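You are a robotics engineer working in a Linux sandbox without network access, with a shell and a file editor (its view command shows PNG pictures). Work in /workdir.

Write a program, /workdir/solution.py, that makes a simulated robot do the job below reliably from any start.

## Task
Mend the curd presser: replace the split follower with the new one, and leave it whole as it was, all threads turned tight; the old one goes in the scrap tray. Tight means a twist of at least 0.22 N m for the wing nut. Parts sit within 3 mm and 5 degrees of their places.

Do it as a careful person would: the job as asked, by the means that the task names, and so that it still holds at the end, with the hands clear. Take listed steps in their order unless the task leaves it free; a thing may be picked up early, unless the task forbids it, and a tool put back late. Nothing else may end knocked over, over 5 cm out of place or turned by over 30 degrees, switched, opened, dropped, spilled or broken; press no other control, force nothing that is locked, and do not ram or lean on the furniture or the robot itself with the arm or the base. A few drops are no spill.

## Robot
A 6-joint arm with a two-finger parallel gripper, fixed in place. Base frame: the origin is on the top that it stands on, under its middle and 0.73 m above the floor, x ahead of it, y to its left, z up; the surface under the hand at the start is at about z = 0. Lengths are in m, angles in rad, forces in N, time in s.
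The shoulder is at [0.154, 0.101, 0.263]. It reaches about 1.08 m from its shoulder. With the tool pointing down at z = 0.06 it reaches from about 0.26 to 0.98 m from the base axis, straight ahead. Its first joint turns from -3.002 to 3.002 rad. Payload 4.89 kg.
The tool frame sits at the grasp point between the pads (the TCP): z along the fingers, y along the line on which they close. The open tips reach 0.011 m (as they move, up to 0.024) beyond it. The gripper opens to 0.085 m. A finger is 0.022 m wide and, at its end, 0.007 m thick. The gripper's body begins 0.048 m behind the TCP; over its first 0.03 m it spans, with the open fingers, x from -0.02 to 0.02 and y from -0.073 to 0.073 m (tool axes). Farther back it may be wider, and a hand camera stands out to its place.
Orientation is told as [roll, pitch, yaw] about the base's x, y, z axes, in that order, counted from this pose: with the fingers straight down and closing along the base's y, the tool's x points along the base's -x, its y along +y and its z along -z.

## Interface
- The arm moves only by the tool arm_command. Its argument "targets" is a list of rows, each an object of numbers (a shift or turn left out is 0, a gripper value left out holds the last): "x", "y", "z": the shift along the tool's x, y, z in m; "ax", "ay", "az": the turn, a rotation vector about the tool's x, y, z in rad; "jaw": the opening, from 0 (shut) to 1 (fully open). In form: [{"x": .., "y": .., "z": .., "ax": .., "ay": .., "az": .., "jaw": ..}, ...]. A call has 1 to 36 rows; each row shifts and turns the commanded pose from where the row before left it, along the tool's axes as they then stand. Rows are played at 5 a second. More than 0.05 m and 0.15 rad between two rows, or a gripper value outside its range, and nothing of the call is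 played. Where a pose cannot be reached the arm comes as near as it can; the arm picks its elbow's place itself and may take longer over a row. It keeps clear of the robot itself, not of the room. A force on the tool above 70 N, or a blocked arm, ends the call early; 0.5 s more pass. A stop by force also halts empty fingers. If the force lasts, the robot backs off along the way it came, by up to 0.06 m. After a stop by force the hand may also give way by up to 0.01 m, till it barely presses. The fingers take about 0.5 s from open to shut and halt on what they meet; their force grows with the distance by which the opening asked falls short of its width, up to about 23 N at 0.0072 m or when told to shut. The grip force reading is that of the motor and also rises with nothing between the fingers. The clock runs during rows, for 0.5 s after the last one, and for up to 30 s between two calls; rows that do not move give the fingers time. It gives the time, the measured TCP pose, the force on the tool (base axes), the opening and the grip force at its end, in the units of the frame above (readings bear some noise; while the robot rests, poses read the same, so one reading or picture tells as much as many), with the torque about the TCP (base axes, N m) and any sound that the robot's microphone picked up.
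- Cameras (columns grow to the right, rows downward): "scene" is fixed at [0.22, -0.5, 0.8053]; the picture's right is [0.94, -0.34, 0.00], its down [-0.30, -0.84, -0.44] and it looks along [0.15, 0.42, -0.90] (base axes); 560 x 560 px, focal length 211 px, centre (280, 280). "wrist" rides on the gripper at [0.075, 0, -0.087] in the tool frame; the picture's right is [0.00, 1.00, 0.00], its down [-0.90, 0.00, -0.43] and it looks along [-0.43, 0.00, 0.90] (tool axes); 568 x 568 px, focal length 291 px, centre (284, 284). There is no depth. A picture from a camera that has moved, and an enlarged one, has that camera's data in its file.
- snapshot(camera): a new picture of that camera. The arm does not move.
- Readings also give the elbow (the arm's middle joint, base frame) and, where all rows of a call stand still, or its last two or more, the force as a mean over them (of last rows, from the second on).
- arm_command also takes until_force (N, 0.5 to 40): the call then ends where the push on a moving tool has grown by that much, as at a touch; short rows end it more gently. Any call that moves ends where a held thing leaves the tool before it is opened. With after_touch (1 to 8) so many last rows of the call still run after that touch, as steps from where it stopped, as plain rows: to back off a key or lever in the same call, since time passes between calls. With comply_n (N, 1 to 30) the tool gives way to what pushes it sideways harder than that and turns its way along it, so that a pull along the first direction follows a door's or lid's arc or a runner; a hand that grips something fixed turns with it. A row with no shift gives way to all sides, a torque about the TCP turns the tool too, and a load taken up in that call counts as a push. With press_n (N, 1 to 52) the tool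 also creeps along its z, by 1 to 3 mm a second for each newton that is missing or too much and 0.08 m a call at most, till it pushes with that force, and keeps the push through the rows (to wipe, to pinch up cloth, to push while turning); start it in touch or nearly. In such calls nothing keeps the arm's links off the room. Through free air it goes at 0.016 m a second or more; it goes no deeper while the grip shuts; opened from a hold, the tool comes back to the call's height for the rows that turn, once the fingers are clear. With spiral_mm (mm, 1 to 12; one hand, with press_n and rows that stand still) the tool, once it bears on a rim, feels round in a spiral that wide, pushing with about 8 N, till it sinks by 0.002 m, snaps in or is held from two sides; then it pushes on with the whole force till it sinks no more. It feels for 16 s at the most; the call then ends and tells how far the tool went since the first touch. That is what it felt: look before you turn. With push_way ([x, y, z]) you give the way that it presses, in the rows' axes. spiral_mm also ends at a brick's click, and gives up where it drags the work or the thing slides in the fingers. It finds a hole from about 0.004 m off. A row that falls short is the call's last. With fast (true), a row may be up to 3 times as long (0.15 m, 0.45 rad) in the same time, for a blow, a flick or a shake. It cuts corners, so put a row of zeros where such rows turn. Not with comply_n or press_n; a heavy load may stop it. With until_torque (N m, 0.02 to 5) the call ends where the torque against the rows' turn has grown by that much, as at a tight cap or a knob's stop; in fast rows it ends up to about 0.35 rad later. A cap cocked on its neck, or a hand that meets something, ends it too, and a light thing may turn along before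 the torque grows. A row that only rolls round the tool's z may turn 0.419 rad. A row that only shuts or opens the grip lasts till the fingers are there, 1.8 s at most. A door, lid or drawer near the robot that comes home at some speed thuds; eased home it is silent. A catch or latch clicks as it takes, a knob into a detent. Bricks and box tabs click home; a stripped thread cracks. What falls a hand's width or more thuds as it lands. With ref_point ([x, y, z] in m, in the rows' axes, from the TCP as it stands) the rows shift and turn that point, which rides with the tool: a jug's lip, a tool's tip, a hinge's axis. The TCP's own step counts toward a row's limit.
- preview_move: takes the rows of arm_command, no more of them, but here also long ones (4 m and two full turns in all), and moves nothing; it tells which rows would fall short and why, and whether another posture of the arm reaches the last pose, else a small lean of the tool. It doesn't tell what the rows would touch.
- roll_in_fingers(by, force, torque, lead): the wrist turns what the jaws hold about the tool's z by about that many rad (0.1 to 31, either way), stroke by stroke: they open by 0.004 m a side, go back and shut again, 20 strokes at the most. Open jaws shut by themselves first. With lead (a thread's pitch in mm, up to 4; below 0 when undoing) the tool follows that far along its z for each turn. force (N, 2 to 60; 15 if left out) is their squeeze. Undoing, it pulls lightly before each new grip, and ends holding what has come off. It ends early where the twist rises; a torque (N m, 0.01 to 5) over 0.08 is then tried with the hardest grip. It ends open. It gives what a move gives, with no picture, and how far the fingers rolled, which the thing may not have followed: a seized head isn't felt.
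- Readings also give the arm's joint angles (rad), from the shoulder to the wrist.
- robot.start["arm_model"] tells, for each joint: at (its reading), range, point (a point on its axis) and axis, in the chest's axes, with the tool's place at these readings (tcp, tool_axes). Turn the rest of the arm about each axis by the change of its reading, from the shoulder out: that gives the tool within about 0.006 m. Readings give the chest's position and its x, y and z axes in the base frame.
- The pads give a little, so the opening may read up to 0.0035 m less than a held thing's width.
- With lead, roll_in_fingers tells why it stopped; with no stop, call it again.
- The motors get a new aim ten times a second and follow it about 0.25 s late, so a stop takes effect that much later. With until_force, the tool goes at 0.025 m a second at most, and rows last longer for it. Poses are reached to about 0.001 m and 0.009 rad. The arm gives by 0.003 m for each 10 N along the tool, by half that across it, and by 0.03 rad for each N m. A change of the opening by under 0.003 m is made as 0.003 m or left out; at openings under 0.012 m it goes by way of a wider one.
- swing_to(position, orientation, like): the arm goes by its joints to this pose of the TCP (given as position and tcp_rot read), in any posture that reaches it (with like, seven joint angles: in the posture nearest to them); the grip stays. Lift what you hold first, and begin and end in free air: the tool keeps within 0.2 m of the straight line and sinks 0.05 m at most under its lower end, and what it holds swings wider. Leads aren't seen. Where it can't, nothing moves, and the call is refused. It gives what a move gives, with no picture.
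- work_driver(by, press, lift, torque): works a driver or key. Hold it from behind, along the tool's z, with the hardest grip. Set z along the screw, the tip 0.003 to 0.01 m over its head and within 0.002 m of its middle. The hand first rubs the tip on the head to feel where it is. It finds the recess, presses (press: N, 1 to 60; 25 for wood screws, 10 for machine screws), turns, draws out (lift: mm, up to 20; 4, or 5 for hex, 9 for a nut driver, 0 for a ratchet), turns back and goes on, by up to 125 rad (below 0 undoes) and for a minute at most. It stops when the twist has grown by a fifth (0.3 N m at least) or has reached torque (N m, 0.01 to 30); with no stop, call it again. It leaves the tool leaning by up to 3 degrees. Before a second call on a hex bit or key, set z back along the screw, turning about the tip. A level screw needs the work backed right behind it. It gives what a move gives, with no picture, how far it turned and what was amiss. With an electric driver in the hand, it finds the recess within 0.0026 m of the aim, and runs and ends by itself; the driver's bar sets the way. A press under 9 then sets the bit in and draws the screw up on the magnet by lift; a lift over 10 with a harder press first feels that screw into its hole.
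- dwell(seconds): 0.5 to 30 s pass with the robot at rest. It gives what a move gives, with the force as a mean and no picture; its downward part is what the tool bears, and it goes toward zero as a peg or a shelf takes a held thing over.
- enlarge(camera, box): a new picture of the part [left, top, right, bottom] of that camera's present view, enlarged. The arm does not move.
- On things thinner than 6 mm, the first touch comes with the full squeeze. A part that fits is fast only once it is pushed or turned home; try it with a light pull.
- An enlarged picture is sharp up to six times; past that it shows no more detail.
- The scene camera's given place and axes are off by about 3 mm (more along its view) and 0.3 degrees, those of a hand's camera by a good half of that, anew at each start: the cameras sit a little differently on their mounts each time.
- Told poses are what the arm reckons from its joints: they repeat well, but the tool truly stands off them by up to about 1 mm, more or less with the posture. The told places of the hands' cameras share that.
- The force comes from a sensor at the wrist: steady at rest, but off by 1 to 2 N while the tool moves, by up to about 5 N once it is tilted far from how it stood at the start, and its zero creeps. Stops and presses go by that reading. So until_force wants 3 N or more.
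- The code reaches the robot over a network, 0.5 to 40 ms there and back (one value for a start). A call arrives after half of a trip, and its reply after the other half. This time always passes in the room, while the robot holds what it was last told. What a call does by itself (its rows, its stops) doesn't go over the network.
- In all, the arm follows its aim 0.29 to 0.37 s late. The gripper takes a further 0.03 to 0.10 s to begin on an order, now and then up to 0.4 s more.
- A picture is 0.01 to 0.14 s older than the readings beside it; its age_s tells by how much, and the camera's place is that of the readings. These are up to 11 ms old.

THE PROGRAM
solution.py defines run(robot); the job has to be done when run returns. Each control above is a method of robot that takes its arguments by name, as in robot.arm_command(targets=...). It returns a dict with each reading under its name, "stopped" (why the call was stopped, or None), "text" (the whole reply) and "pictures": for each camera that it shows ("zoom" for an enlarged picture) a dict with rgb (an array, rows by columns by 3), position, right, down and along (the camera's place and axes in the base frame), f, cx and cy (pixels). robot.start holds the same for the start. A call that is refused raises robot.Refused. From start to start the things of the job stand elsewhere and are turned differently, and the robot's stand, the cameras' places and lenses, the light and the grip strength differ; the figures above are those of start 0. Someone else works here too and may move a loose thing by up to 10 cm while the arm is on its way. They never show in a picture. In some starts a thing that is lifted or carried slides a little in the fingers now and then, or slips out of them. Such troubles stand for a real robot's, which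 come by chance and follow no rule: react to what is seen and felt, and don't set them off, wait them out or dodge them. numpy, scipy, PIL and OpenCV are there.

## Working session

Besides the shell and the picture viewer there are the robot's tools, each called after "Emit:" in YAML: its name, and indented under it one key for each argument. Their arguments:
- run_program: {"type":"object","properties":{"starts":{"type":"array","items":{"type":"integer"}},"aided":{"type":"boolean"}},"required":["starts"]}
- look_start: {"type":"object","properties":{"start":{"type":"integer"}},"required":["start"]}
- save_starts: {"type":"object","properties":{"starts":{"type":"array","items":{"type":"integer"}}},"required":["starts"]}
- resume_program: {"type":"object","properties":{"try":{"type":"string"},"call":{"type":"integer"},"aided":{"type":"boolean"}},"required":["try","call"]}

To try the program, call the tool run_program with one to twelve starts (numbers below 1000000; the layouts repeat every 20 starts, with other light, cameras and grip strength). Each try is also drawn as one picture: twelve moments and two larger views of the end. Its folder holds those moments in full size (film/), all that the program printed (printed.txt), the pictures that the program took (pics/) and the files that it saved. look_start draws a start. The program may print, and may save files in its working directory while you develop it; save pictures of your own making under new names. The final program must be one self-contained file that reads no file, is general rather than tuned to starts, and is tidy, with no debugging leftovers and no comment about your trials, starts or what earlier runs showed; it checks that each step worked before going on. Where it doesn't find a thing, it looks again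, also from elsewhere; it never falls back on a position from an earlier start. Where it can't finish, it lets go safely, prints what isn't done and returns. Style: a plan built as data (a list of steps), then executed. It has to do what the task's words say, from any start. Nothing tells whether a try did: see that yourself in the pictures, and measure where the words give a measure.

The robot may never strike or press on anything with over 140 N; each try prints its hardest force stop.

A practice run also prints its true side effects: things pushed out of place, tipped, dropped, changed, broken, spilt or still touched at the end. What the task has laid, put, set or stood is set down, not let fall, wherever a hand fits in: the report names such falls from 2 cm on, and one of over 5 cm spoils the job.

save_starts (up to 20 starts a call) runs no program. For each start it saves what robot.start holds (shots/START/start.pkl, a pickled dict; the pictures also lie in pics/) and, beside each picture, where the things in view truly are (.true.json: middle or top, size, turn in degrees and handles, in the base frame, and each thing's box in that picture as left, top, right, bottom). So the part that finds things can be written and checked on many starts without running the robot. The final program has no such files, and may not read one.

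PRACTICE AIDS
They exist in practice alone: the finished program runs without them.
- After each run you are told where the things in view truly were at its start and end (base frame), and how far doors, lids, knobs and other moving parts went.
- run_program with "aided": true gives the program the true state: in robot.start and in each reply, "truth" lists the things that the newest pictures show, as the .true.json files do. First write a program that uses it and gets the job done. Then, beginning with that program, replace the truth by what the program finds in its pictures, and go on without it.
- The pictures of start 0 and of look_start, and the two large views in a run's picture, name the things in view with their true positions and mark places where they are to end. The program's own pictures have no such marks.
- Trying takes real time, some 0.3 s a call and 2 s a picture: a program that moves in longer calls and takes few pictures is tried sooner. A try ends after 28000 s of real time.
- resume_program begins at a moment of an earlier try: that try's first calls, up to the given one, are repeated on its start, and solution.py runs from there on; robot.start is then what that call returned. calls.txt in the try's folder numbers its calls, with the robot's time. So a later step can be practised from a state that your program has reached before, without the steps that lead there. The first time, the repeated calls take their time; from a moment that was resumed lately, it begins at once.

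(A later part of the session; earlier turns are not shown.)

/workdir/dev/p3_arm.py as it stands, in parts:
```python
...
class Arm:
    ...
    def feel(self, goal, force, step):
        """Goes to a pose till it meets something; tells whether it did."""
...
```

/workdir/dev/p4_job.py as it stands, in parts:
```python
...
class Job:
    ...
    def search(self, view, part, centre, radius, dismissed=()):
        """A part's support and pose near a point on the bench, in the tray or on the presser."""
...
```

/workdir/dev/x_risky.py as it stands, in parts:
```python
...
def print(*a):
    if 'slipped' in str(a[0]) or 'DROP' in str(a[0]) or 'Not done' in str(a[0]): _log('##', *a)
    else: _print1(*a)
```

Emit:
run_program:
  starts: [0,1,2,4,5,6,7,8]
  aided: true

```text
start 0: the program ran to its end; ended at 1058 s after 778 calls; force stops 0; side effects: none; picture: runs/031_start0/film.png
truly, at the start (base frame, m): curd mould middle [0.3, -0.42, 0.062], turned -90.0 degrees; new follower middle [0.135, -0.546, 0.033], turned -158.0 degrees; cross bar middle [0.3, -0.42, 0.147], turned -90.0 degrees; wing nut middle [0.3, -0.335, 0.166], turned -90.0 degrees; wing nut middle [0.3, -0.505, 0.166], turned -90.0 degrees; split follower middle [0.3, -0.42, 0.105], turned -90.0 degrees; scrap top [0.405, -0.15, 0.004], turned -90.0 degrees
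truly, at the end (base frame, m): curd mould middle [0.3, -0.42, 0.062], turned -91.0 degrees; new follower middle [0.3, -0.421, 0.105], turned -39.0 degrees; cross bar middle [0.301, -0.42, 0.147], turned -90.0 degrees; wing nut middle [0.3, -0.335, 0.174], turned -89.0 degrees; wing nut middle [0.3, -0.505, 0.166], turned 61.0 degrees; split follower middle [0.407, -0.15, 0.037], turned 123.0 degrees; scrap tray middle [0.405, -0.15, 0.015], turned -90.0 degrees
solution.py:576: RuntimeWarning: Mean of empty slice.
  middle = places.mean(axis=0)
  ret = um.true_divide(
end at 1058.4 calls 778

start 1: the program ran to its end; ended at 1330 s after 1127 calls; force stops 0; side effects: none; picture: runs/031_start1/film.png
truly, at the start (base frame, m): curd mould middle [0.25, -0.47, 0.062], turned -90.0 degrees; new follower middle [0.121, -0.676, 0.033], turned 158.0 degrees; cross bar middle [0.25, -0.47, 0.147], turned -90.0 degrees; wing nut middle [0.25, -0.385, 0.166], turned -90.0 degrees; wing nut middle [0.25, -0.555, 0.166], turned -90.0 degrees; split follower middle [0.25, -0.47, 0.105], turned -90.0 degrees; scrap top [0.355, -0.2, 0.004], turned -90.0 degrees; scrap tray middle [0.355, -0.2, 0.015], turned -90.0 degrees
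truly, at the end (base frame, m): curd mould middle [0.25, -0.47, 0.062], turned -90.0 degrees; new follower middle [0.25, -0.471, 0.105], turned 164.0 degrees; cross bar middle [0.25, -0.471, 0.147], turned -90.0 degrees; wing nut middle [0.25, -0.385, 0.174], turned -90.0 degrees; wing nut middle [0.25, -0.555, 0.166], turned -121.0 degrees; split follower middle [0.356, -0.199, 0.037], turned -90.0 degrees; scrap tray middle [0.355, -0.2, 0.015], turned -90.0 degrees
solution.py:576: RuntimeWarning: Mean of empty slice.
  middle = places.mean(axis=0)
  ret = um.true_divide(
end at 1330.5 calls 1127

start 2: the program ran to its end; ended at 1139 s after 920 calls; force stops 1, the hardest at 74 N; side effects: none; picture: runs/031_start2/film.png
truly, at the start (base frame, m): curd mould middle [0.2, -0.57, 0.062], turned -90.0 degrees; new follower middle [0.178, -0.83, 0.033], turned 125.0 degrees; cross bar middle [0.2, -0.57, 0.147], turned -90.0 degrees; wing nut middle [0.2, -0.485, 0.166], turned -90.0 degrees; wing nut middle [0.2, -0.655, 0.166], turned -90.0 degrees; split follower middle [0.2, -0.57, 0.105], turned -90.0 degrees; scrap top [0.305, -0.3, 0.004], turned -90.0 degrees; scrap tray middle [0.305, -0.3, 0.015], turned -90.0 degrees
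truly, at the end (base frame, m): curd mould middle [0.2, -0.57, 0.062], turned -90.0 degrees; new follower middle [0.178, -0.83, 0.033], turned 125.0 degrees; cross bar middle [0.557, -0.521, 0.018], turned -88.0 degrees; wing nut middle [-0.03, -0.555, 0.008], turned 90.0 degrees; wing nut middle [0.005, -0.665, 0.009], turned 55.0 degrees; split follower middle [0.2, -0.57, 0.105], turned -90.0 degrees; scrap top [0.305, -0.3, 0.004], turned -90.0 degrees
solution.py:576: RuntimeWarning: Mean of empty slice.
  middle = places.mean(axis=0)
  ret = um.true_divide(
[1139s] Could not lay the cross bar aside: the fingers do not get hold of it.
end at 1139.3 calls 920

start 4: the program ran to its end; ended at 1362 s after 1010 calls; force stops 0; side effects: none; picture: runs/031_start4/film.png
truly, at the start (base frame, m): curd mould middle [0.3, -0.52, 0.062], turned -90.0 degrees; new follower middle [0.205, -0.75, 0.033], turned 0.0 degrees; cross bar middle [0.3, -0.52, 0.147], turned -90.0 degrees; wing nut middle [0.3, -0.435, 0.166], turned -90.0 degrees; wing nut middle [0.3, -0.605, 0.166], turned -90.0 degrees; split follower middle [0.3, -0.52, 0.105], turned -90.0 degrees; scrap top [0.405, -0.25, 0.004], turned -90.0 degrees; scrap tray middle [0.405, -0.25, 0.015], turned -90.0 degrees
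truly, at the end (base frame, m): curd mould middle [0.3, -0.52, 0.062], turned -90.0 degrees; new follower middle [0.3, -0.52, 0.105], turned -19.0 degrees; cross bar middle [0.3, -0.521, 0.147], turned -90.0 degrees; wing nut middle [0.3, -0.435, 0.174], turned -90.0 degrees; wing nut middle [0.3, -0.605, 0.166], turned -120.0 degrees; split follower middle [0.406, -0.25, 0.037], turned -90.0 degrees; scrap tray middle [0.405, -0.25, 0.015], turned -90.0 degrees; leaflet middle [0.512, -0.791, 0.133], turned -90.0 degrees
solution.py:576: RuntimeWarning: Mean of empty slice.
  middle = places.mean(axis=0)
  ret = um.true_divide(
end at 1362.1 calls 1010

start 5: the program ran to its end; ended at 1452 s after 1110 calls; force stops 0; side effects: none; picture: runs/031_start5/film.png
truly, at the start (base frame, m): curd mould middle [0.3, -0.52, 0.062], turned -90.0 degrees; new follower middle [0.217, -0.822, 0.033], turned -50.0 degrees; cross bar middle [0.3, -0.52, 0.147], turned -90.0 degrees; wing nut middle [0.3, -0.435, 0.166], turned -90.0 degrees; wing nut middle [0.3, -0.605, 0.166], turned -90.0 degrees; split follower middle [0.3, -0.52, 0.105], turned -90.0 degrees; scrap top [0.405, -0.25, 0.004], turned -90.0 degrees; scrap tray middle [0.405, -0.25, 0.015], turned -90.0 degrees
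truly, at the end (base frame, m): curd mould middle [0.3, -0.52, 0.062], turned -90.0 degrees; new follower middle [0.301, -0.52, 0.105], turned -49.0 degrees; cross bar middle [0.3, -0.521, 0.147], turned -90.0 degrees; wing nut middle [0.3, -0.435, 0.174], turned 90.0 degrees; wing nut middle [0.3, -0.605, 0.166], turned 59.0 degrees; split follower middle [0.405, -0.25, 0.037], turned -89.0 degrees; scrap top [0.405, -0.25, 0.004], turned -90.0 degrees; scrap tray middle [0.405, -0.25, 0.015], turned -90.0 degrees
solution.py:576: RuntimeWarning: Mean of empty slice.
  middle = places.mean(axis=0)
  ret = um.true_divide(
end at 1452.0 calls 1109

start 6: the program ran to its end; ended at 284 s after 210 calls; force stops 0; side effects: none; picture: runs/031_start6/film.png
truly, at the start (base frame, m): curd mould middle [0.57, 0.2, 0.062], turned 0.0 degrees; new follower middle [0.811, 0.202, 0.033], turned -72.0 degrees; cross bar middle [0.57, 0.2, 0.147], turned 0.0 degrees; wing nut middle [0.485, 0.2, 0.166], turned 0.0 degrees; wing nut middle [0.655, 0.2, 0.166], turned 0.0 degrees; split follower middle [0.57, 0.2, 0.105], turned 0.0 degrees; scrap top [0.3, 0.305, 0.004], turned 0.0 degrees
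truly, at the end (base frame, m): curd mould middle [0.57, 0.2, 0.062], turned 0.0 degrees; new follower middle [0.811, 0.202, 0.033], turned -72.0 degrees; cross bar middle [0.57, 0.2, 0.147], turned 0.0 degrees; wing nut middle [0.485, 0.2, 0.174], turned -145.0 degrees; wing nut middle [0.655, 0.2, 0.166], turned 0.0 degrees; split follower middle [0.57, 0.2, 0.105], turned 0.0 degrees; scrap top [0.3, 0.305, 0.004], turned 0.0 degrees; scrap tray middle [0.3, 0.305, 0.015], turned 0.0 degrees
[284s] Could not lay the near nut aside: the fingers do not keep hold of the nut.
end at 283.5 calls 210

start 7: the program ran to its end; ended at 1336 s after 1032 calls; force stops 0; side effects: cp bar was dropped, not set down; cp follower was dropped, not set down; picture: runs/031_start7/film.png
truly, at the start (base frame, m): curd mould middle [0.25, -0.52, 0.062], turned -90.0 degrees; new follower middle [0.225, -0.781, 0.033], turned 170.0 degrees; cross bar middle [0.25, -0.52, 0.147], turned -90.0 degrees; wing nut middle [0.25, -0.435, 0.166], turned -90.0 degrees; wing nut middle [0.25, -0.605, 0.166], turned -90.0 degrees; split follower middle [0.25, -0.52, 0.105], turned -90.0 degrees; scrap top [0.355, -0.25, 0.004], turned -90.0 degrees; scrap tray middle [0.355, -0.25, 0.015], turned -90.0 degrees
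truly, at the end (base frame, m): curd mould middle [0.25, -0.52, 0.062], turned -90.0 degrees; new follower middle [0.25, -0.521, 0.105], turned 166.0 degrees; cross bar middle [0.249, -0.521, 0.147], turned -90.0 degrees; wing nut middle [0.25, -0.605, 0.166], turned 59.0 degrees; wing nut middle [0.25, -0.435, 0.174], turned 90.0 degrees; split follower middle [0.357, -0.249, 0.037], turned -90.0 degrees; scrap top [0.355, -0.25, 0.004], turned -90.0 degrees; scrap tray middle [0.355, -0.25, 0.015], turned -90.0 degrees; leaflet middle [0.521, -0.736, 0.133], turned -97.0 degrees
solution.py:576: RuntimeWarning: Mean of empty slice.
  middle = places.mean(axis=0)
  ret = um.true_divide(
end at 1336.2 calls 1032

start 8: the program ran to its end; ended at 833 s after 625 calls; force stops 0; side effects: none; picture: runs/031_start8/film.png
truly, at the start (base frame, m): curd mould middle [0.3, -0.52, 0.062], turned -90.0 degrees; new follower middle [0.296, -0.768, 0.033], turned -22.0 degrees; cross bar middle [0.3, -0.52, 0.147], turned -90.0 degrees; wing nut middle [0.3, -0.435, 0.166], turned -90.0 degrees; wing nut middle [0.3, -0.605, 0.166], turned -90.0 degrees; split follower middle [0.3, -0.52, 0.105], turned -90.0 degrees; scrap top [0.405, -0.25, 0.004], turned -90.0 degrees
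truly, at the end (base frame, m): curd mould middle [0.3, -0.52, 0.062], turned -90.0 degrees; new follower middle [0.301, -0.521, 0.105], turned 164.0 degrees; cross bar middle [0.144, -0.522, 0.009], turned -65.0 degrees; wing nut middle [0.112, -0.524, 0.011], turned 114.0 degrees; wing nut middle [0.13, -0.62, 0.011], turned -90.0 degrees; split follower middle [0.406, -0.25, 0.037], turned -90.0 degrees; scrap top [0.405, -0.25, 0.004], turned -90.0 degrees
solution.py:576: RuntimeWarning: Mean of empty slice.
  middle = places.mean(axis=0)
  ret = um.true_divide(
[833s] Could not put the cross bar on the studs: the fingers do not get hold of it.
end at 833.3 calls 625
```

```bash
cd /workdir; cat > dev/ev.py <<'EOF'
import sys,glob,re
for d in sorted(sum((glob.glob(f'/workdir/runs/{a}') for a in sys.argv[1:]),[])):
    print('==',d.split('/')[-1]); out=[]
    for l in open(d+'/log.txt'):
        if '## DROP' in l: name=' '.join(l.split()[2:4]); out.append('\n  DROP '+name)
        elif 'LANDED' in l:
            L=eval(l[l.index('['):]); out.append('#'+l.split()[1]+' '+' '.join(f"{p}t{t}" for n,p,_,t in L if 'nut' in n or n==name))
        elif 'left the tool' in l or 'slipped' in l and 'DROP' not in ''.join(out[-2:]): out.append('REAL' if 'slipped' in l else '')
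        elif 'Could not' in l: out.append('\n  '+l.strip())
        elif 'passed its limit' in l: out.append('FORCE@'+l.split()[0])
        elif 'rescue.jaws' in l: out.append('resc(g'+re.search(r' g([0-9.]+)',l)[1]+')')
        elif re.search(r'free.drag n',l): out.append('drag')
        elif 'REFUSED' in l: out.append('REFUSED')
        elif re.search(r'descend.feel.*stopped',l): out.append('MET@'+l.split()[0])
    print(' '.join(out).lstrip('\n'))
EOF
python3 dev/ev.py '031_*'
```

```text
== 031_start0
  DROP far nut #1 [-15, -176, 11]t0 [25, -146, 9]t90 resc(g37.5) 
  DROP split follower #2 [-92, 345, 33]t0 
  DROP cross bar #3 [62, -163, 9]t0
== 031_start1
  DROP near nut #1 [-9, -93, 8]t125 [85, 1, 166]t0 resc(g20.0) resc(g17.2) resc(g0.0) resc(g51.2) 
  DROP cross bar #2 [1, -1, 147]t0 
  DROP cross bar #3 [61, -241, 9]t180 resc(g35.9) 
  DROP near nut #4 [-37, -94, 8]t125 [85, 1, 166]t0 resc(g40.8) resc(g42.1)
== 031_start2
  DROP near nut #1 [-58, -53, 35]t0 [85, 0, 166]t0 resc(g17.2) 
  DROP far nut #2 [0, -170, 11]t0 [85, 0, 174]t0 
  DROP cross bar #3 [-27, -195, 19]t41 resc(g38.4) drag drag FORCE@771 drag MET@867 MET@891 MET@915 
  ## Could not lay the cross bar aside: the fingers do not get hold of it.
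== 031_start4
  DROP near nut #1 [-85, 0, 174]t0 [85, 0, 166]t0  REAL 
  DROP split follower #2 [-1, 0, 105]t0 
  DROP cross bar #3 [-4, -215, 9]t180 resc(g36.1)  REAL  REAL  REAL resc(g41.7) resc(g40.9)  resc(g51.2) drag  REAL
== 031_start5
  DROP near nut #1 [-90, -161, 8]t125 [85, 1, 166]t0 resc(g42.0) resc(g42.0) 
  DROP far nut #2 [1, -170, 11]t0 [158, -40, 11]t0 REFUSED resc(g41.6) 
  DROP split follower #3 [0, 1, 105]t0  REAL 
  DROP cross bar #4 [21, -269, 244]t0  REAL resc(g42.0) resc(g42.0)
== 031_start6
  DROP near nut #1 [-85, 0, 174]t0 [85, 0, 166]t0 
  ## Could not lay the near nut aside: the fingers do not keep hold of the nut.
== 031_start7
  DROP cross bar #1 [25, -238, 9]t0 resc(g36.1) 
  DROP new follower #2 [251, -44, 33]t0 
  DROP cross bar #3 [39, -169, 9]t180 resc(g16.7) resc(g42.0) resc(g42.0) 
  DROP near nut #4 [85, 1, 166]t0 [-205, -66, 11]t0 resc(g7.9) resc(g50.8)
== 031_start8
  DROP new follower #1 [189, -6, 33]t0 
  DROP cross bar #2 [2, -156, 9]t0 
  ## Could not put the cross bar on the studs: the fingers do not get hold of it.
```

```bash
cd /workdir && ls dev && wc -l dev/p*.py dev/x_*.py && cat dev/build.sh && cat dev/p1_vision.py
```

```text
bak
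bak2
base.py
build.sh
ev.py
mkres.py
mont.py
p1_vision.py
p2_seek.py
p3_arm.py
p4_job.py
p9_dev.py
stats.py
t_bench.py
t_cal.py
t_cal2.py
t_cal3.py
t_cal4.py
t_col.py
t_dfind.py
t_dims.py
t_drops.py
t_edges.py
t_fits.py
t_fol.py
t_free.py
t_free2.py
t_free3.py
t_geo.py
t_ground.py
t_leaf.py
t_lying.py
t_off.py
t_seek.py
t_seek2.py
t_show.py
t_supp.py
t_tray.py
tools.py
turns.py
wring.py
x_drops.py
x_e1.py
x_e2.py
x_e3.py
x_e4.py
x_e5.py
x_prof.py
x_rescue.py
x_risky.py
x_state.py
x_thread.py
x_thread2.py
x_undo.py
   453 dev/p1_vision.py
   190 dev/p2_seek.py
   195 dev/p3_arm.py
   814 dev/p4_job.py
    85 dev/p9_dev.py
    41 dev/x_drops.py
    29 dev/x_e1.py
    18 dev/x_e2.py
    15 dev/x_e3.py
    40 dev/x_e4.py
    31 dev/x_e5.py
    37 dev/x_prof.py
    71 dev/x_rescue.py
    58 dev/x_risky.py
    10 dev/x_state.py
    33 dev/x_thread.py
    37 dev/x_thread2.py
    15 dev/x_undo.py
  2172 total
#!/bin/bash
# build.sh [extra parts...]
cd /workdir/dev; cat p1_vision.py p2_seek.py p3_arm.py p4_job.py "$@" > ../solution.py; python3 -c "import ast;ast.parse(open('/workdir/solution.py').read())"; python3 -m pyflakes ../solution.py 2>/dev/null; wc -l ../solution.py
"""Mend the curd presser: swap its split follower for the new one and close it up again.

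Things are found by fitting their known shapes to the edges in the pictures. All poses are
4 x 4 matrices in the base frame, unless a name says otherwise; lengths are in metres.
"""
import contextlib
import copy
import functools
import itertools
import math

import cv2
import numpy as np
from scipy.ndimage import distance_transform_edt, gaussian_filter
from scipy.spatial import ConvexHull
from scipy.spatial.distance import cdist
from scipy.spatial.transform import Rotation

PI = math.pi
MM = 0.001
UP = np.array([0.0, 0.0, 1.0])
QUADRANTS = ((1, 1), (-1, 1), (-1, -1), (1, -1))


class Trouble(Exception):
    """A step did not work out and cannot be put right."""


# ------------------------------------------------------------------------------------ poses

def shift(x=0.0, y=0.0, z=0.0):
    pose = np.eye(4)
    pose[:3, 3] = x, y, z
    return pose


def turn(x=0.0, y=0.0, z=0.0):
    pose = np.eye(4)
    pose[:3, :3] = Rotation.from_rotvec([x, y, z]).as_matrix()
    return pose


def nudge(six):
    """The small motion given by three shifts and a rotation vector."""
    return shift(*six[:3]) @ turn(*six[3:])


def apply(pose, points):
    return np.asarray(points) @ pose[:3, :3].T + pose[:3, 3]


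def inverse(pose):
    return np.linalg.inv(pose)


def heading(pose):
    return math.atan2(pose[1, 0], pose[0, 0])


def tilt(pose):
    return math.acos(min(1.0, max(-1.0, pose[2, 2])))


def upright(pose):
    return tilt(pose) < 0.3


def wrap(angle, period=2 * PI):
    return (angle + period / 2) % period - period / 2


def level(position, yaw):
    return shift(*position) @ turn(z=yaw)


def flat(pose):
    return level(pose[:3, 3], heading(pose))


def at_height(pose, z):
    return shift(z=z - pose[2, 3]) @ pose


def first(pair):
    return pair[0]


def apart(one, other):
    """The level distance between two poses."""
    return float(np.linalg.norm(one[:2, 3] - other[:2, 3]))


# ----------------------------------------------------------------------------------- shapes

class Shape:
    """Convex solids, and points along their edges: place, direction and the two face normals."""

    def __init__(self, solids=(), edges=(), rounded=()):
        self.solids = list(solids)
        self.edges = np.array(edges, float).reshape(-1, 4, 3)
        self.rounded = np.array(rounded, bool)
        self.planes = [np.unique(ConvexHull(s).equations.round(7), axis=0) for s in self.solids]

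    def __add__(self, other):
        return Shape(self.solids + other.solids, np.concatenate([self.edges, other.edges]),
                     np.concatenate([self.rounded, other.rounded]))

    def at(self, pose):
        edges = self.edges @ pose[:3, :3].T
        edges[:, 0] += pose[:3, 3]
        return Shape([apply(pose, s) for s in self.solids], edges, self.rounded)

    def corners(self):
        return np.concatenate(self.solids)

    def hides(self, eye, points):
        """Which of the points lie in a solid or behind one, seen from the eye."""
        hidden = np.zeros(len(points), bool)
        for planes in self.planes:
            start = planes[:, :3] @ eye + planes[:, 3] + 0.2 * MM
            end = points @ planes[:, :3].T + planes[:, 3] + 0.2 * MM
            cut = start / np.where(np.abs(start - end) < 1e-12, 1e-12, start - end)
            enter = np.where(start > 0, cut, 0.0).max(axis=1)
            leave = np.where(end > 0, cut, 1.0).min(axis=1)
            hidden |= (enter < leave) & ~((start > 0) & (end > 0)).any(axis=1)
        return hidden

    def meets(self, points, margin):
        """Whether any of the points lies within about `margin` of a solid."""
        return any(((points @ planes[:, :3].T + planes[:, 3]).max(axis=1) < margin).any()
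                   for planes in self.planes)

    def visible(self, eye):
        """The points and directions of the edges that show from the eye."""
        facing = np.einsum("ijk,ik->ij", self.edges[:, 2:], eye - self.edges[:, 0]) > 0
        edges = self.edges[np.where(self.rounded, facing.sum(axis=1) == 1, facing.any(axis=1))]
        edges = edges[~self.hides(eye, edges[:, 0])]
        return edges[:, 0], edges[:, 1]


def prism(foot, top, spacing):
    """The solid between two matching polygons, with edge points about `spacing` apart."""
    foot, top = np.array(foot, float), np.array(top, float)
    middle = (foot.mean(axis=0) + top.mean(axis=0)) / 2

    def normal(a, b, c):
        n = np.cross(b - a, c - a)
        return n / np.linalg.norm(n) * np.sign(n @ (a - middle))

    sides = [normal(foot[i - 1], foot[i], top[i]) for i in range(len(foot))]
    edges, rounded = [], []
    for i, side in enumerate(sides):
        for a, b, face in ((foot[i - 1], foot[i], normal(*foot[:3])),
                           (top[i - 1], top[i], normal(*top[:3])),
                           (foot[i - 1], top[i - 1], sides[i - 1])):
            length = np.linalg.norm(b - a)
            count = max(1, round(length / spacing))
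            for part in (np.arange(count) + 0.5) / count:
                edges.append([a + part * (b - a), (b - a) / length, side, face])
                rounded.append(side @ face > 0.95)
    return Shape([np.concatenate([foot, top])], edges, rounded)


def block(length, width, low, high, spacing=1.0):
    outline = [(i * length / 2, j * width / 2, 0) for i, j in QUADRANTS]
    return prism(outline + low * UP, outline + high * UP, spacing)


def circle(radius, z, count):
    angles = np.arange(count) * 2 * PI / count
    return np.stack([radius * np.cos(angles), radius * np.sin(angles), np.full(count, z)], axis=1)


def drum(foot_radius, top_radius, low, high, spacing, count=48):
    return prism(circle(foot_radius, low, count), circle(top_radius, high, count), spacing)


def smoothed(shape):
    """The shape with all its edges rounded, so that only its outline shows."""
    return Shape(shape.solids, shape.edges, [True] * len(shape.edges))


def pan(length, width, height, corner, flare, spacing):
    """A block with round corners that widens towards its top."""
    arc = circle(1, 0, 16)[:5]
    outline = [apply(turn(z=k * PI / 2), arc) for k in range(4)]
    middles = [(i * (length / 2 - corner), j * (width / 2 - corner), 0) for i, j in QUADRANTS]
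    foot, top = (np.concatenate([way * radius + middle for way, middle in zip(outline, middles)])
                 for radius in (corner - flare, corner))
    return prism(foot, top + height * UP, spacing)


def rim(radius, z, count, facing=1):
    """The round edge of a hole in a level face."""
    edges = [[p, np.cross(UP, p) / radius, facing * UP, facing * UP]
             for p in circle(radius, z, count)]
    return Shape([], edges, [False] * count)


def both_ends(shape):
    return shape + shape.at(turn(z=PI))


STUD_X = 0.085           # the studs stand this far from the presser's middle
STUD_TOP = 0.1745
BOARD_TOP = 0.024
BOARD_EDGE = 0.020       # the height at which its rounded edge shows
MOULD_TOP = 0.099
CURD_TOP = 0.072
BAR_FOOT = 0.138
NUT_SEAT = 0.156
PITCH = 0.00125
THREAD = 6 * PITCH       # how far a nut travels between its seat and the thread's start
TRAY_FLOOR = 0.004

WING_OUTLINE = ((6, 9), (13, 21), (19.6, 21), (20.9, 13), (13.8, 4.2), (6, 2))
WING = prism([(x * MM, -1.9 * MM, z * MM) for x, z in WING_OUTLINE],
             [(x * MM, 1.9 * MM, z * MM) for x, z in WING_OUTLINE], 1.5 * MM)
NUT = (drum(0.009, 0.0075, 0, 0.011, 1.5 * MM, 36) + both_ends(WING)
       + rim(0.0044, 0.011, 24) + rim(0.0044, 0, 24, -1))
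BAR = block(0.216, 0.036, 0, 0.018, 4 * MM) + both_ends(
    (rim(0.0053, 0.018, 20) + rim(0.0053, 0, 20, -1)).at(shift(STUD_X)))
FOLLOWER = smoothed(drum(0.0499, 0.0499, 0.001, 0.0125, 5 * MM, 64)
                    + drum(0.0176, 0.0176, 0.012, 0.0655, 5 * MM))
TRAY = smoothed(pan(0.1685, 0.1485, 0.029, 0.012, 0.002, 8 * MM))
STUD = drum(0.004, 0.004, BOARD_TOP, STUD_TOP - 0.003, 8 * MM, 20) + drum(
    0.0033, 0.0031, STUD_TOP - 0.003, STUD_TOP, 3 * MM, 20)
STUDS = both_ends(STUD.at(shift(STUD_X)))
MOULD = drum(0.055, 0.055, BOARD_TOP, MOULD_TOP, 6 * MM, 64) + rim(0.052, MOULD_TOP, 64)
MOULD_WALL = sum((block(0.004, 0.022, BOARD_TOP, MOULD_TOP + MM).at(turn(z=k * PI / 8) @ shift(0.0535))
                  for k in range(16)), Shape())
BOARD = block(0.230, 0.150, 0, BOARD_EDGE, 5 * MM)
PRESSER = (BOARD + STUDS + MOULD + BAR.at(shift(z=BAR_FOOT))
           + both_ends(NUT.at(shift(STUD_X, 0, NUT_SEAT))))

FINGER_HALF = 0.011      # half a finger's width
FULL_GAP = 0.085


def tip_reach(gap):
    """How far the fingertips reach beyond the TCP at this opening."""
    return math.sqrt(0.057 ** 2 - (gap / 2 - 0.0052) ** 2) - 0.033


def gripper(gap):
    """Blocks, in the hand's frame, that cover what the gripper hides from its camera."""
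    tip = -tip_reach(gap)
    finger = block(0.025, 0.017, tip - MM, tip + 0.045).at(shift(y=gap / 2 + 0.0075))
    link = block(0.040, 0.060, tip + 0.036, 0.090).at(shift(y=gap / 2 + 0.026))
    return both_ends(finger + link) + block(0.046, 0.150, 0.046, 0.150)


@functools.lru_cache
def whole_hand(opening):
    """The gripper at this opening, with its camera and the wrist, as it takes up room."""
    gap = opening * FULL_GAP
    tip = -tip_reach(gap)
    finger = block(2 * FINGER_HALF, 0.014, tip, tip + 0.045).at(shift(y=gap / 2 + 0.007))
    link = prism([(i * 0.018, gap / 2 + 0.010 * (1 + j), tip + 0.030) for i, j in QUADRANTS],
                 [(i * 0.020, 0.0375 * (1 + j), 0.046) for i, j in QUADRANTS], 1.0)
    return (both_ends(finger + link) + block(0.046, 0.150, 0.046, 0.150)
            + block(0.155, 0.040, 0.083, 0.130).at(shift(-0.022))
            + drum(0.042, 0.042, 0.078, 0.240, 1.0, 12))


# --------------------------------------------------------------------------------- pictures

def told_camera(picture):
    axes = np.column_stack([picture["right"], picture["down"], picture["along"]])
    camera = shift(*picture["position"])
    camera[:3, :3] = Rotation.from_matrix(axes).as_matrix()
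    return camera


class View:
    """A picture, the pose of its camera, and the solids that stand in its way."""

    def __init__(self, picture, camera=None, screen=Shape()):
        self.rgb = np.asarray(picture["rgb"], np.float32)[..., :3]
        self.focal = picture["f"]
        self.centre = np.array([picture["cx"], picture["cy"]]) - 0.5
        self.told = self.camera = told_camera(picture) if camera is None else camera
        self.screen = screen
        self.smooth = cv2.GaussianBlur(self.rgb, (0, 0), 0.8)
        self.tone = np.log(self.smooth + 25.0)

    @property
    def eye(self):
        return self.camera[:3, 3]

    def project(self, points, camera=None):
        camera = self.camera if camera is None else camera
        local = (np.asarray(points) - camera[:3, 3]) @ camera[:3, :3]
        return self.centre + self.focal * local[..., :2] / np.maximum(local[..., 2:], 1e-3)

    def ground(self, pixel, z):
        """Where the ray through a pixel meets the height z; None if it does not."""
        ray = self.camera[:3, :3] @ np.append((np.asarray(pixel) - self.centre) / self.focal, 1)
        return self.eye + ray * (z - self.eye[2]) / ray[2] if ray[2] < -0.05 else None

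    def scale(self, point):
        """Pixels for each metre at this point."""
        return self.focal / max(0.02, (point - self.eye) @ self.camera[:3, 2])

    def shows(self, points, margin=3):
        pixels = self.project(points)
        inside = (pixels > margin) & (pixels < np.array(self.rgb.shape[1::-1]) - 1 - margin)
        return inside.all(axis=1) & ~self.screen.hides(self.eye, points)

    def tinted(self, tint):
        """The same view, with edges only where `tint(rgb)` changes."""
        view = copy.copy(self)
        view.tone = np.repeat(tint(self.smooth)[..., None], 3, axis=2)
        return view

    def paint(self, likeness, unknown):
        """The picture's `likeness`, with the value `unknown` where the screen hides the scene."""
        height, width = likeness.shape
        pixels = np.stack(np.meshgrid(np.arange(2, width, 4), np.arange(2, height, 4)), axis=-1)
        rays = np.insert((pixels.reshape(-1, 2) - self.centre) / self.focal, 2, 1, axis=1)
        hidden = self.screen.hides(self.eye, apply(self.camera, rays)).reshape(pixels.shape[:2])
        hidden = cv2.resize(hidden.astype(np.uint8), (width, height), interpolation=cv2.INTER_NEAREST)
        return np.where(hidden, np.float32(unknown), likeness.astype(np.float32))


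def sample(image, pixels):
    pixels = pixels.astype(np.float32)
    return cv2.remap(image, pixels[..., 0], pixels[..., 1], cv2.INTER_LINEAR,
                     borderMode=cv2.BORDER_REPLICATE)


def match_edges(view, shape, pose, reach):
    """Looks across each visible edge, up to `reach` metres, for the picture's own edge.

    Gives the edge points (in the shape's frame), their normals in the picture, the pixels
    found and a weight, which is 0 where there was no edge to be seen.
    """
    points, directions = shape.visible(apply(inverse(pose), view.eye))
    shown = view.shows(apply(pose, points))
    points, directions = points[shown], directions[shown]
    if not len(points):
        return points, np.zeros((0, 2)), np.zeros((0, 2)), np.zeros(0)
    pixels = view.project(apply(pose, points))
    along = view.project(apply(pose, points + 1e-4 * directions)) - pixels
    along /= np.linalg.norm(along, axis=1, keepdims=True) + 1e-12
    across = along[:, ::-1] * [1, -1]
    span = int(np.clip(reach * view.scale(pose[:3, 3]), 3, 60))
    steps = np.arange(-span - 2, span + 3)
    lines = pixels[:, None] + steps[:, None] * across[:, None]
    profile = sum(sample(view.tone, lines + k * along[:, None]) for k in (-1.5, 0, 1.5)) / 3
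    slope = np.linalg.norm(profile[:, 2:] - profile[:, :-2], axis=2) / 2
    inner = slope[:, 1:-1]
    peaks = (inner >= slope[:, :-2]) & (inner > slope[:, 2:])
    nearness = np.exp(-1.5 * (steps[2:-2] / span) ** 2)
    best = np.argmax(peaks * np.sqrt(inner) * nearness, axis=1)
    rows = np.arange(len(best))
    left, peak, right = (slope[rows, best + k] for k in range(3))
    offset = best - span + np.clip(0.5 * (left - right) / (left - 2 * peak + right - 1e-9), -1, 1)
    weight = np.clip((peak - 0.02) / 0.06, 0, 1) * peaks[rows, best]
    return points, across, pixels + offset[:, None] * across, weight


def adjust(views, shape, model, spread, reaches, start=0.0):
    """Fits the numbers of `model(numbers, view) -> (pose, camera)` to the views' edges.

    `spread` tells how far each number may be expected from 0; `reaches` narrows the search.
    """
    spread = np.array(spread, float)
    unit = np.eye(len(spread))
    scaled = start / np.where(spread > 0, spread, np.inf)
    for reach in np.repeat(reaches, 2):
        misses, slopes, weights, slacks = [], [], [], []
        for view in views:
            pose, view.camera = model(scaled * spread, view)
            points, across, found, weight = match_edges(view, shape, pose, reach)
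            tried = [model((scaled + step) * spread, view) for step in (0, *(0.01 * unit))]
            miss = np.array([((view.project(apply(there, points), camera) - found) * across).sum(1)
                             for there, camera in tried])
            misses.append(miss[0])
            slopes.append((miss[1:] - miss[0]).T / 0.01)
            weights.append(weight)
            slacks.append(np.full(len(weight), max(0.6, 0.4 * reach * view.scale(pose[:3, 3]))))
        miss, slope, weight, slack = map(np.concatenate, (misses, slopes, weights, slacks))
        step = np.zeros(len(spread))
        for _ in range(6):
            trust = weight / (slack ** 2 + (miss + slope @ step) ** 2)
            step = -np.linalg.solve(slope.T * trust @ slope + unit, slope.T * trust @ miss + scaled)
        scaled += step
    return scaled * spread


LIKELY, BELIEVED, SURE = 0.50, 0.62, 0.80    # grades of support


def support(view, shape, pose):
    """The share of the shape's visible edges that lie on an edge of the picture."""
    points, across, found, weight = match_edges(view, shape, pose, 0)
    if len(points) < 25:
        return 0.0
    pixels, scale = view.project(apply(pose, points)), view.scale(pose[:3, 3])
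    miss = np.abs(((pixels - found) * across).sum(axis=1))
    crowding = (cdist(pixels, pixels) < MM * scale).sum(axis=1)
    good = np.minimum(1, 2 * weight) * (miss < np.clip(0.5 * MM * scale, 1.2, 2.5))
    return float(np.average(good, weights=1 / crowding))


def fit(view, shape, pose, spread, reaches, axes=np.eye(4)):
    """Refines a pose; `spread` holds its three shifts and three turns along `axes`."""
    pivot = axes.copy()
    pivot[:3, 3] = apply(pose, shape.corners().mean(axis=0))
    rest = inverse(pivot) @ pose

    def model(six, seen):
        return pivot @ nudge(six) @ rest, seen.camera

    return model(adjust([view], shape, model, spread, reaches), view)[0]


def best_fit(view, shape, guesses, spread, reaches, axes=np.eye(4)):
    """Refines guesses until one fits very well; gives the best one's support and pose."""
    best = 0.0, None
    for guess in guesses:
        pose = fit(view, shape, guess, spread, reaches, axes)
        best = max(best, (support(view, shape, pose), pose), key=first)
        if best[0] > SURE:
            break
    return best


def calibrate(views, presser):
    """Fits the presser's pose and the hand camera's mount to views from several sides.

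    Gives the fit's support, the pose and the mount's correction.
    """
    def model(numbers, view):
        return (presser @ shift(*numbers[:2]) @ turn(z=numbers[2]), view.told @ nudge(numbers[3:]))

    def grade(numbers):
        for view in views:
            pose, view.camera = model(numbers, view)
        return np.mean([support(view, PRESSER, pose) for view in views])

    spread = [0.01, 0.01, 0.05, 2 * MM, 2 * MM, 3 * MM, 0.004, 0.004, 0.004]
    bare = BOARD + MOULD + BAR.at(shift(z=BAR_FOOT))
    best = np.zeros(len(spread))
    for number in (5, 0, 4, 3, 1, 5):
        starts = [best + step * np.eye(len(spread))[number] for step in (-3 * MM, 3 * MM)]
        rough = [adjust(views, bare, model, spread,
                        (8 * MM, 5 * MM, 3 * MM), start) for start in starts]
        fine = [adjust(views, PRESSER, model, spread, (3 * MM, 2 * MM, 1.5 * MM, MM), start)
                for start in rough]
        best = max([best] + fine, key=grade)
    return grade(best), model(best, views[0])[0], nudge(best[3:])
```

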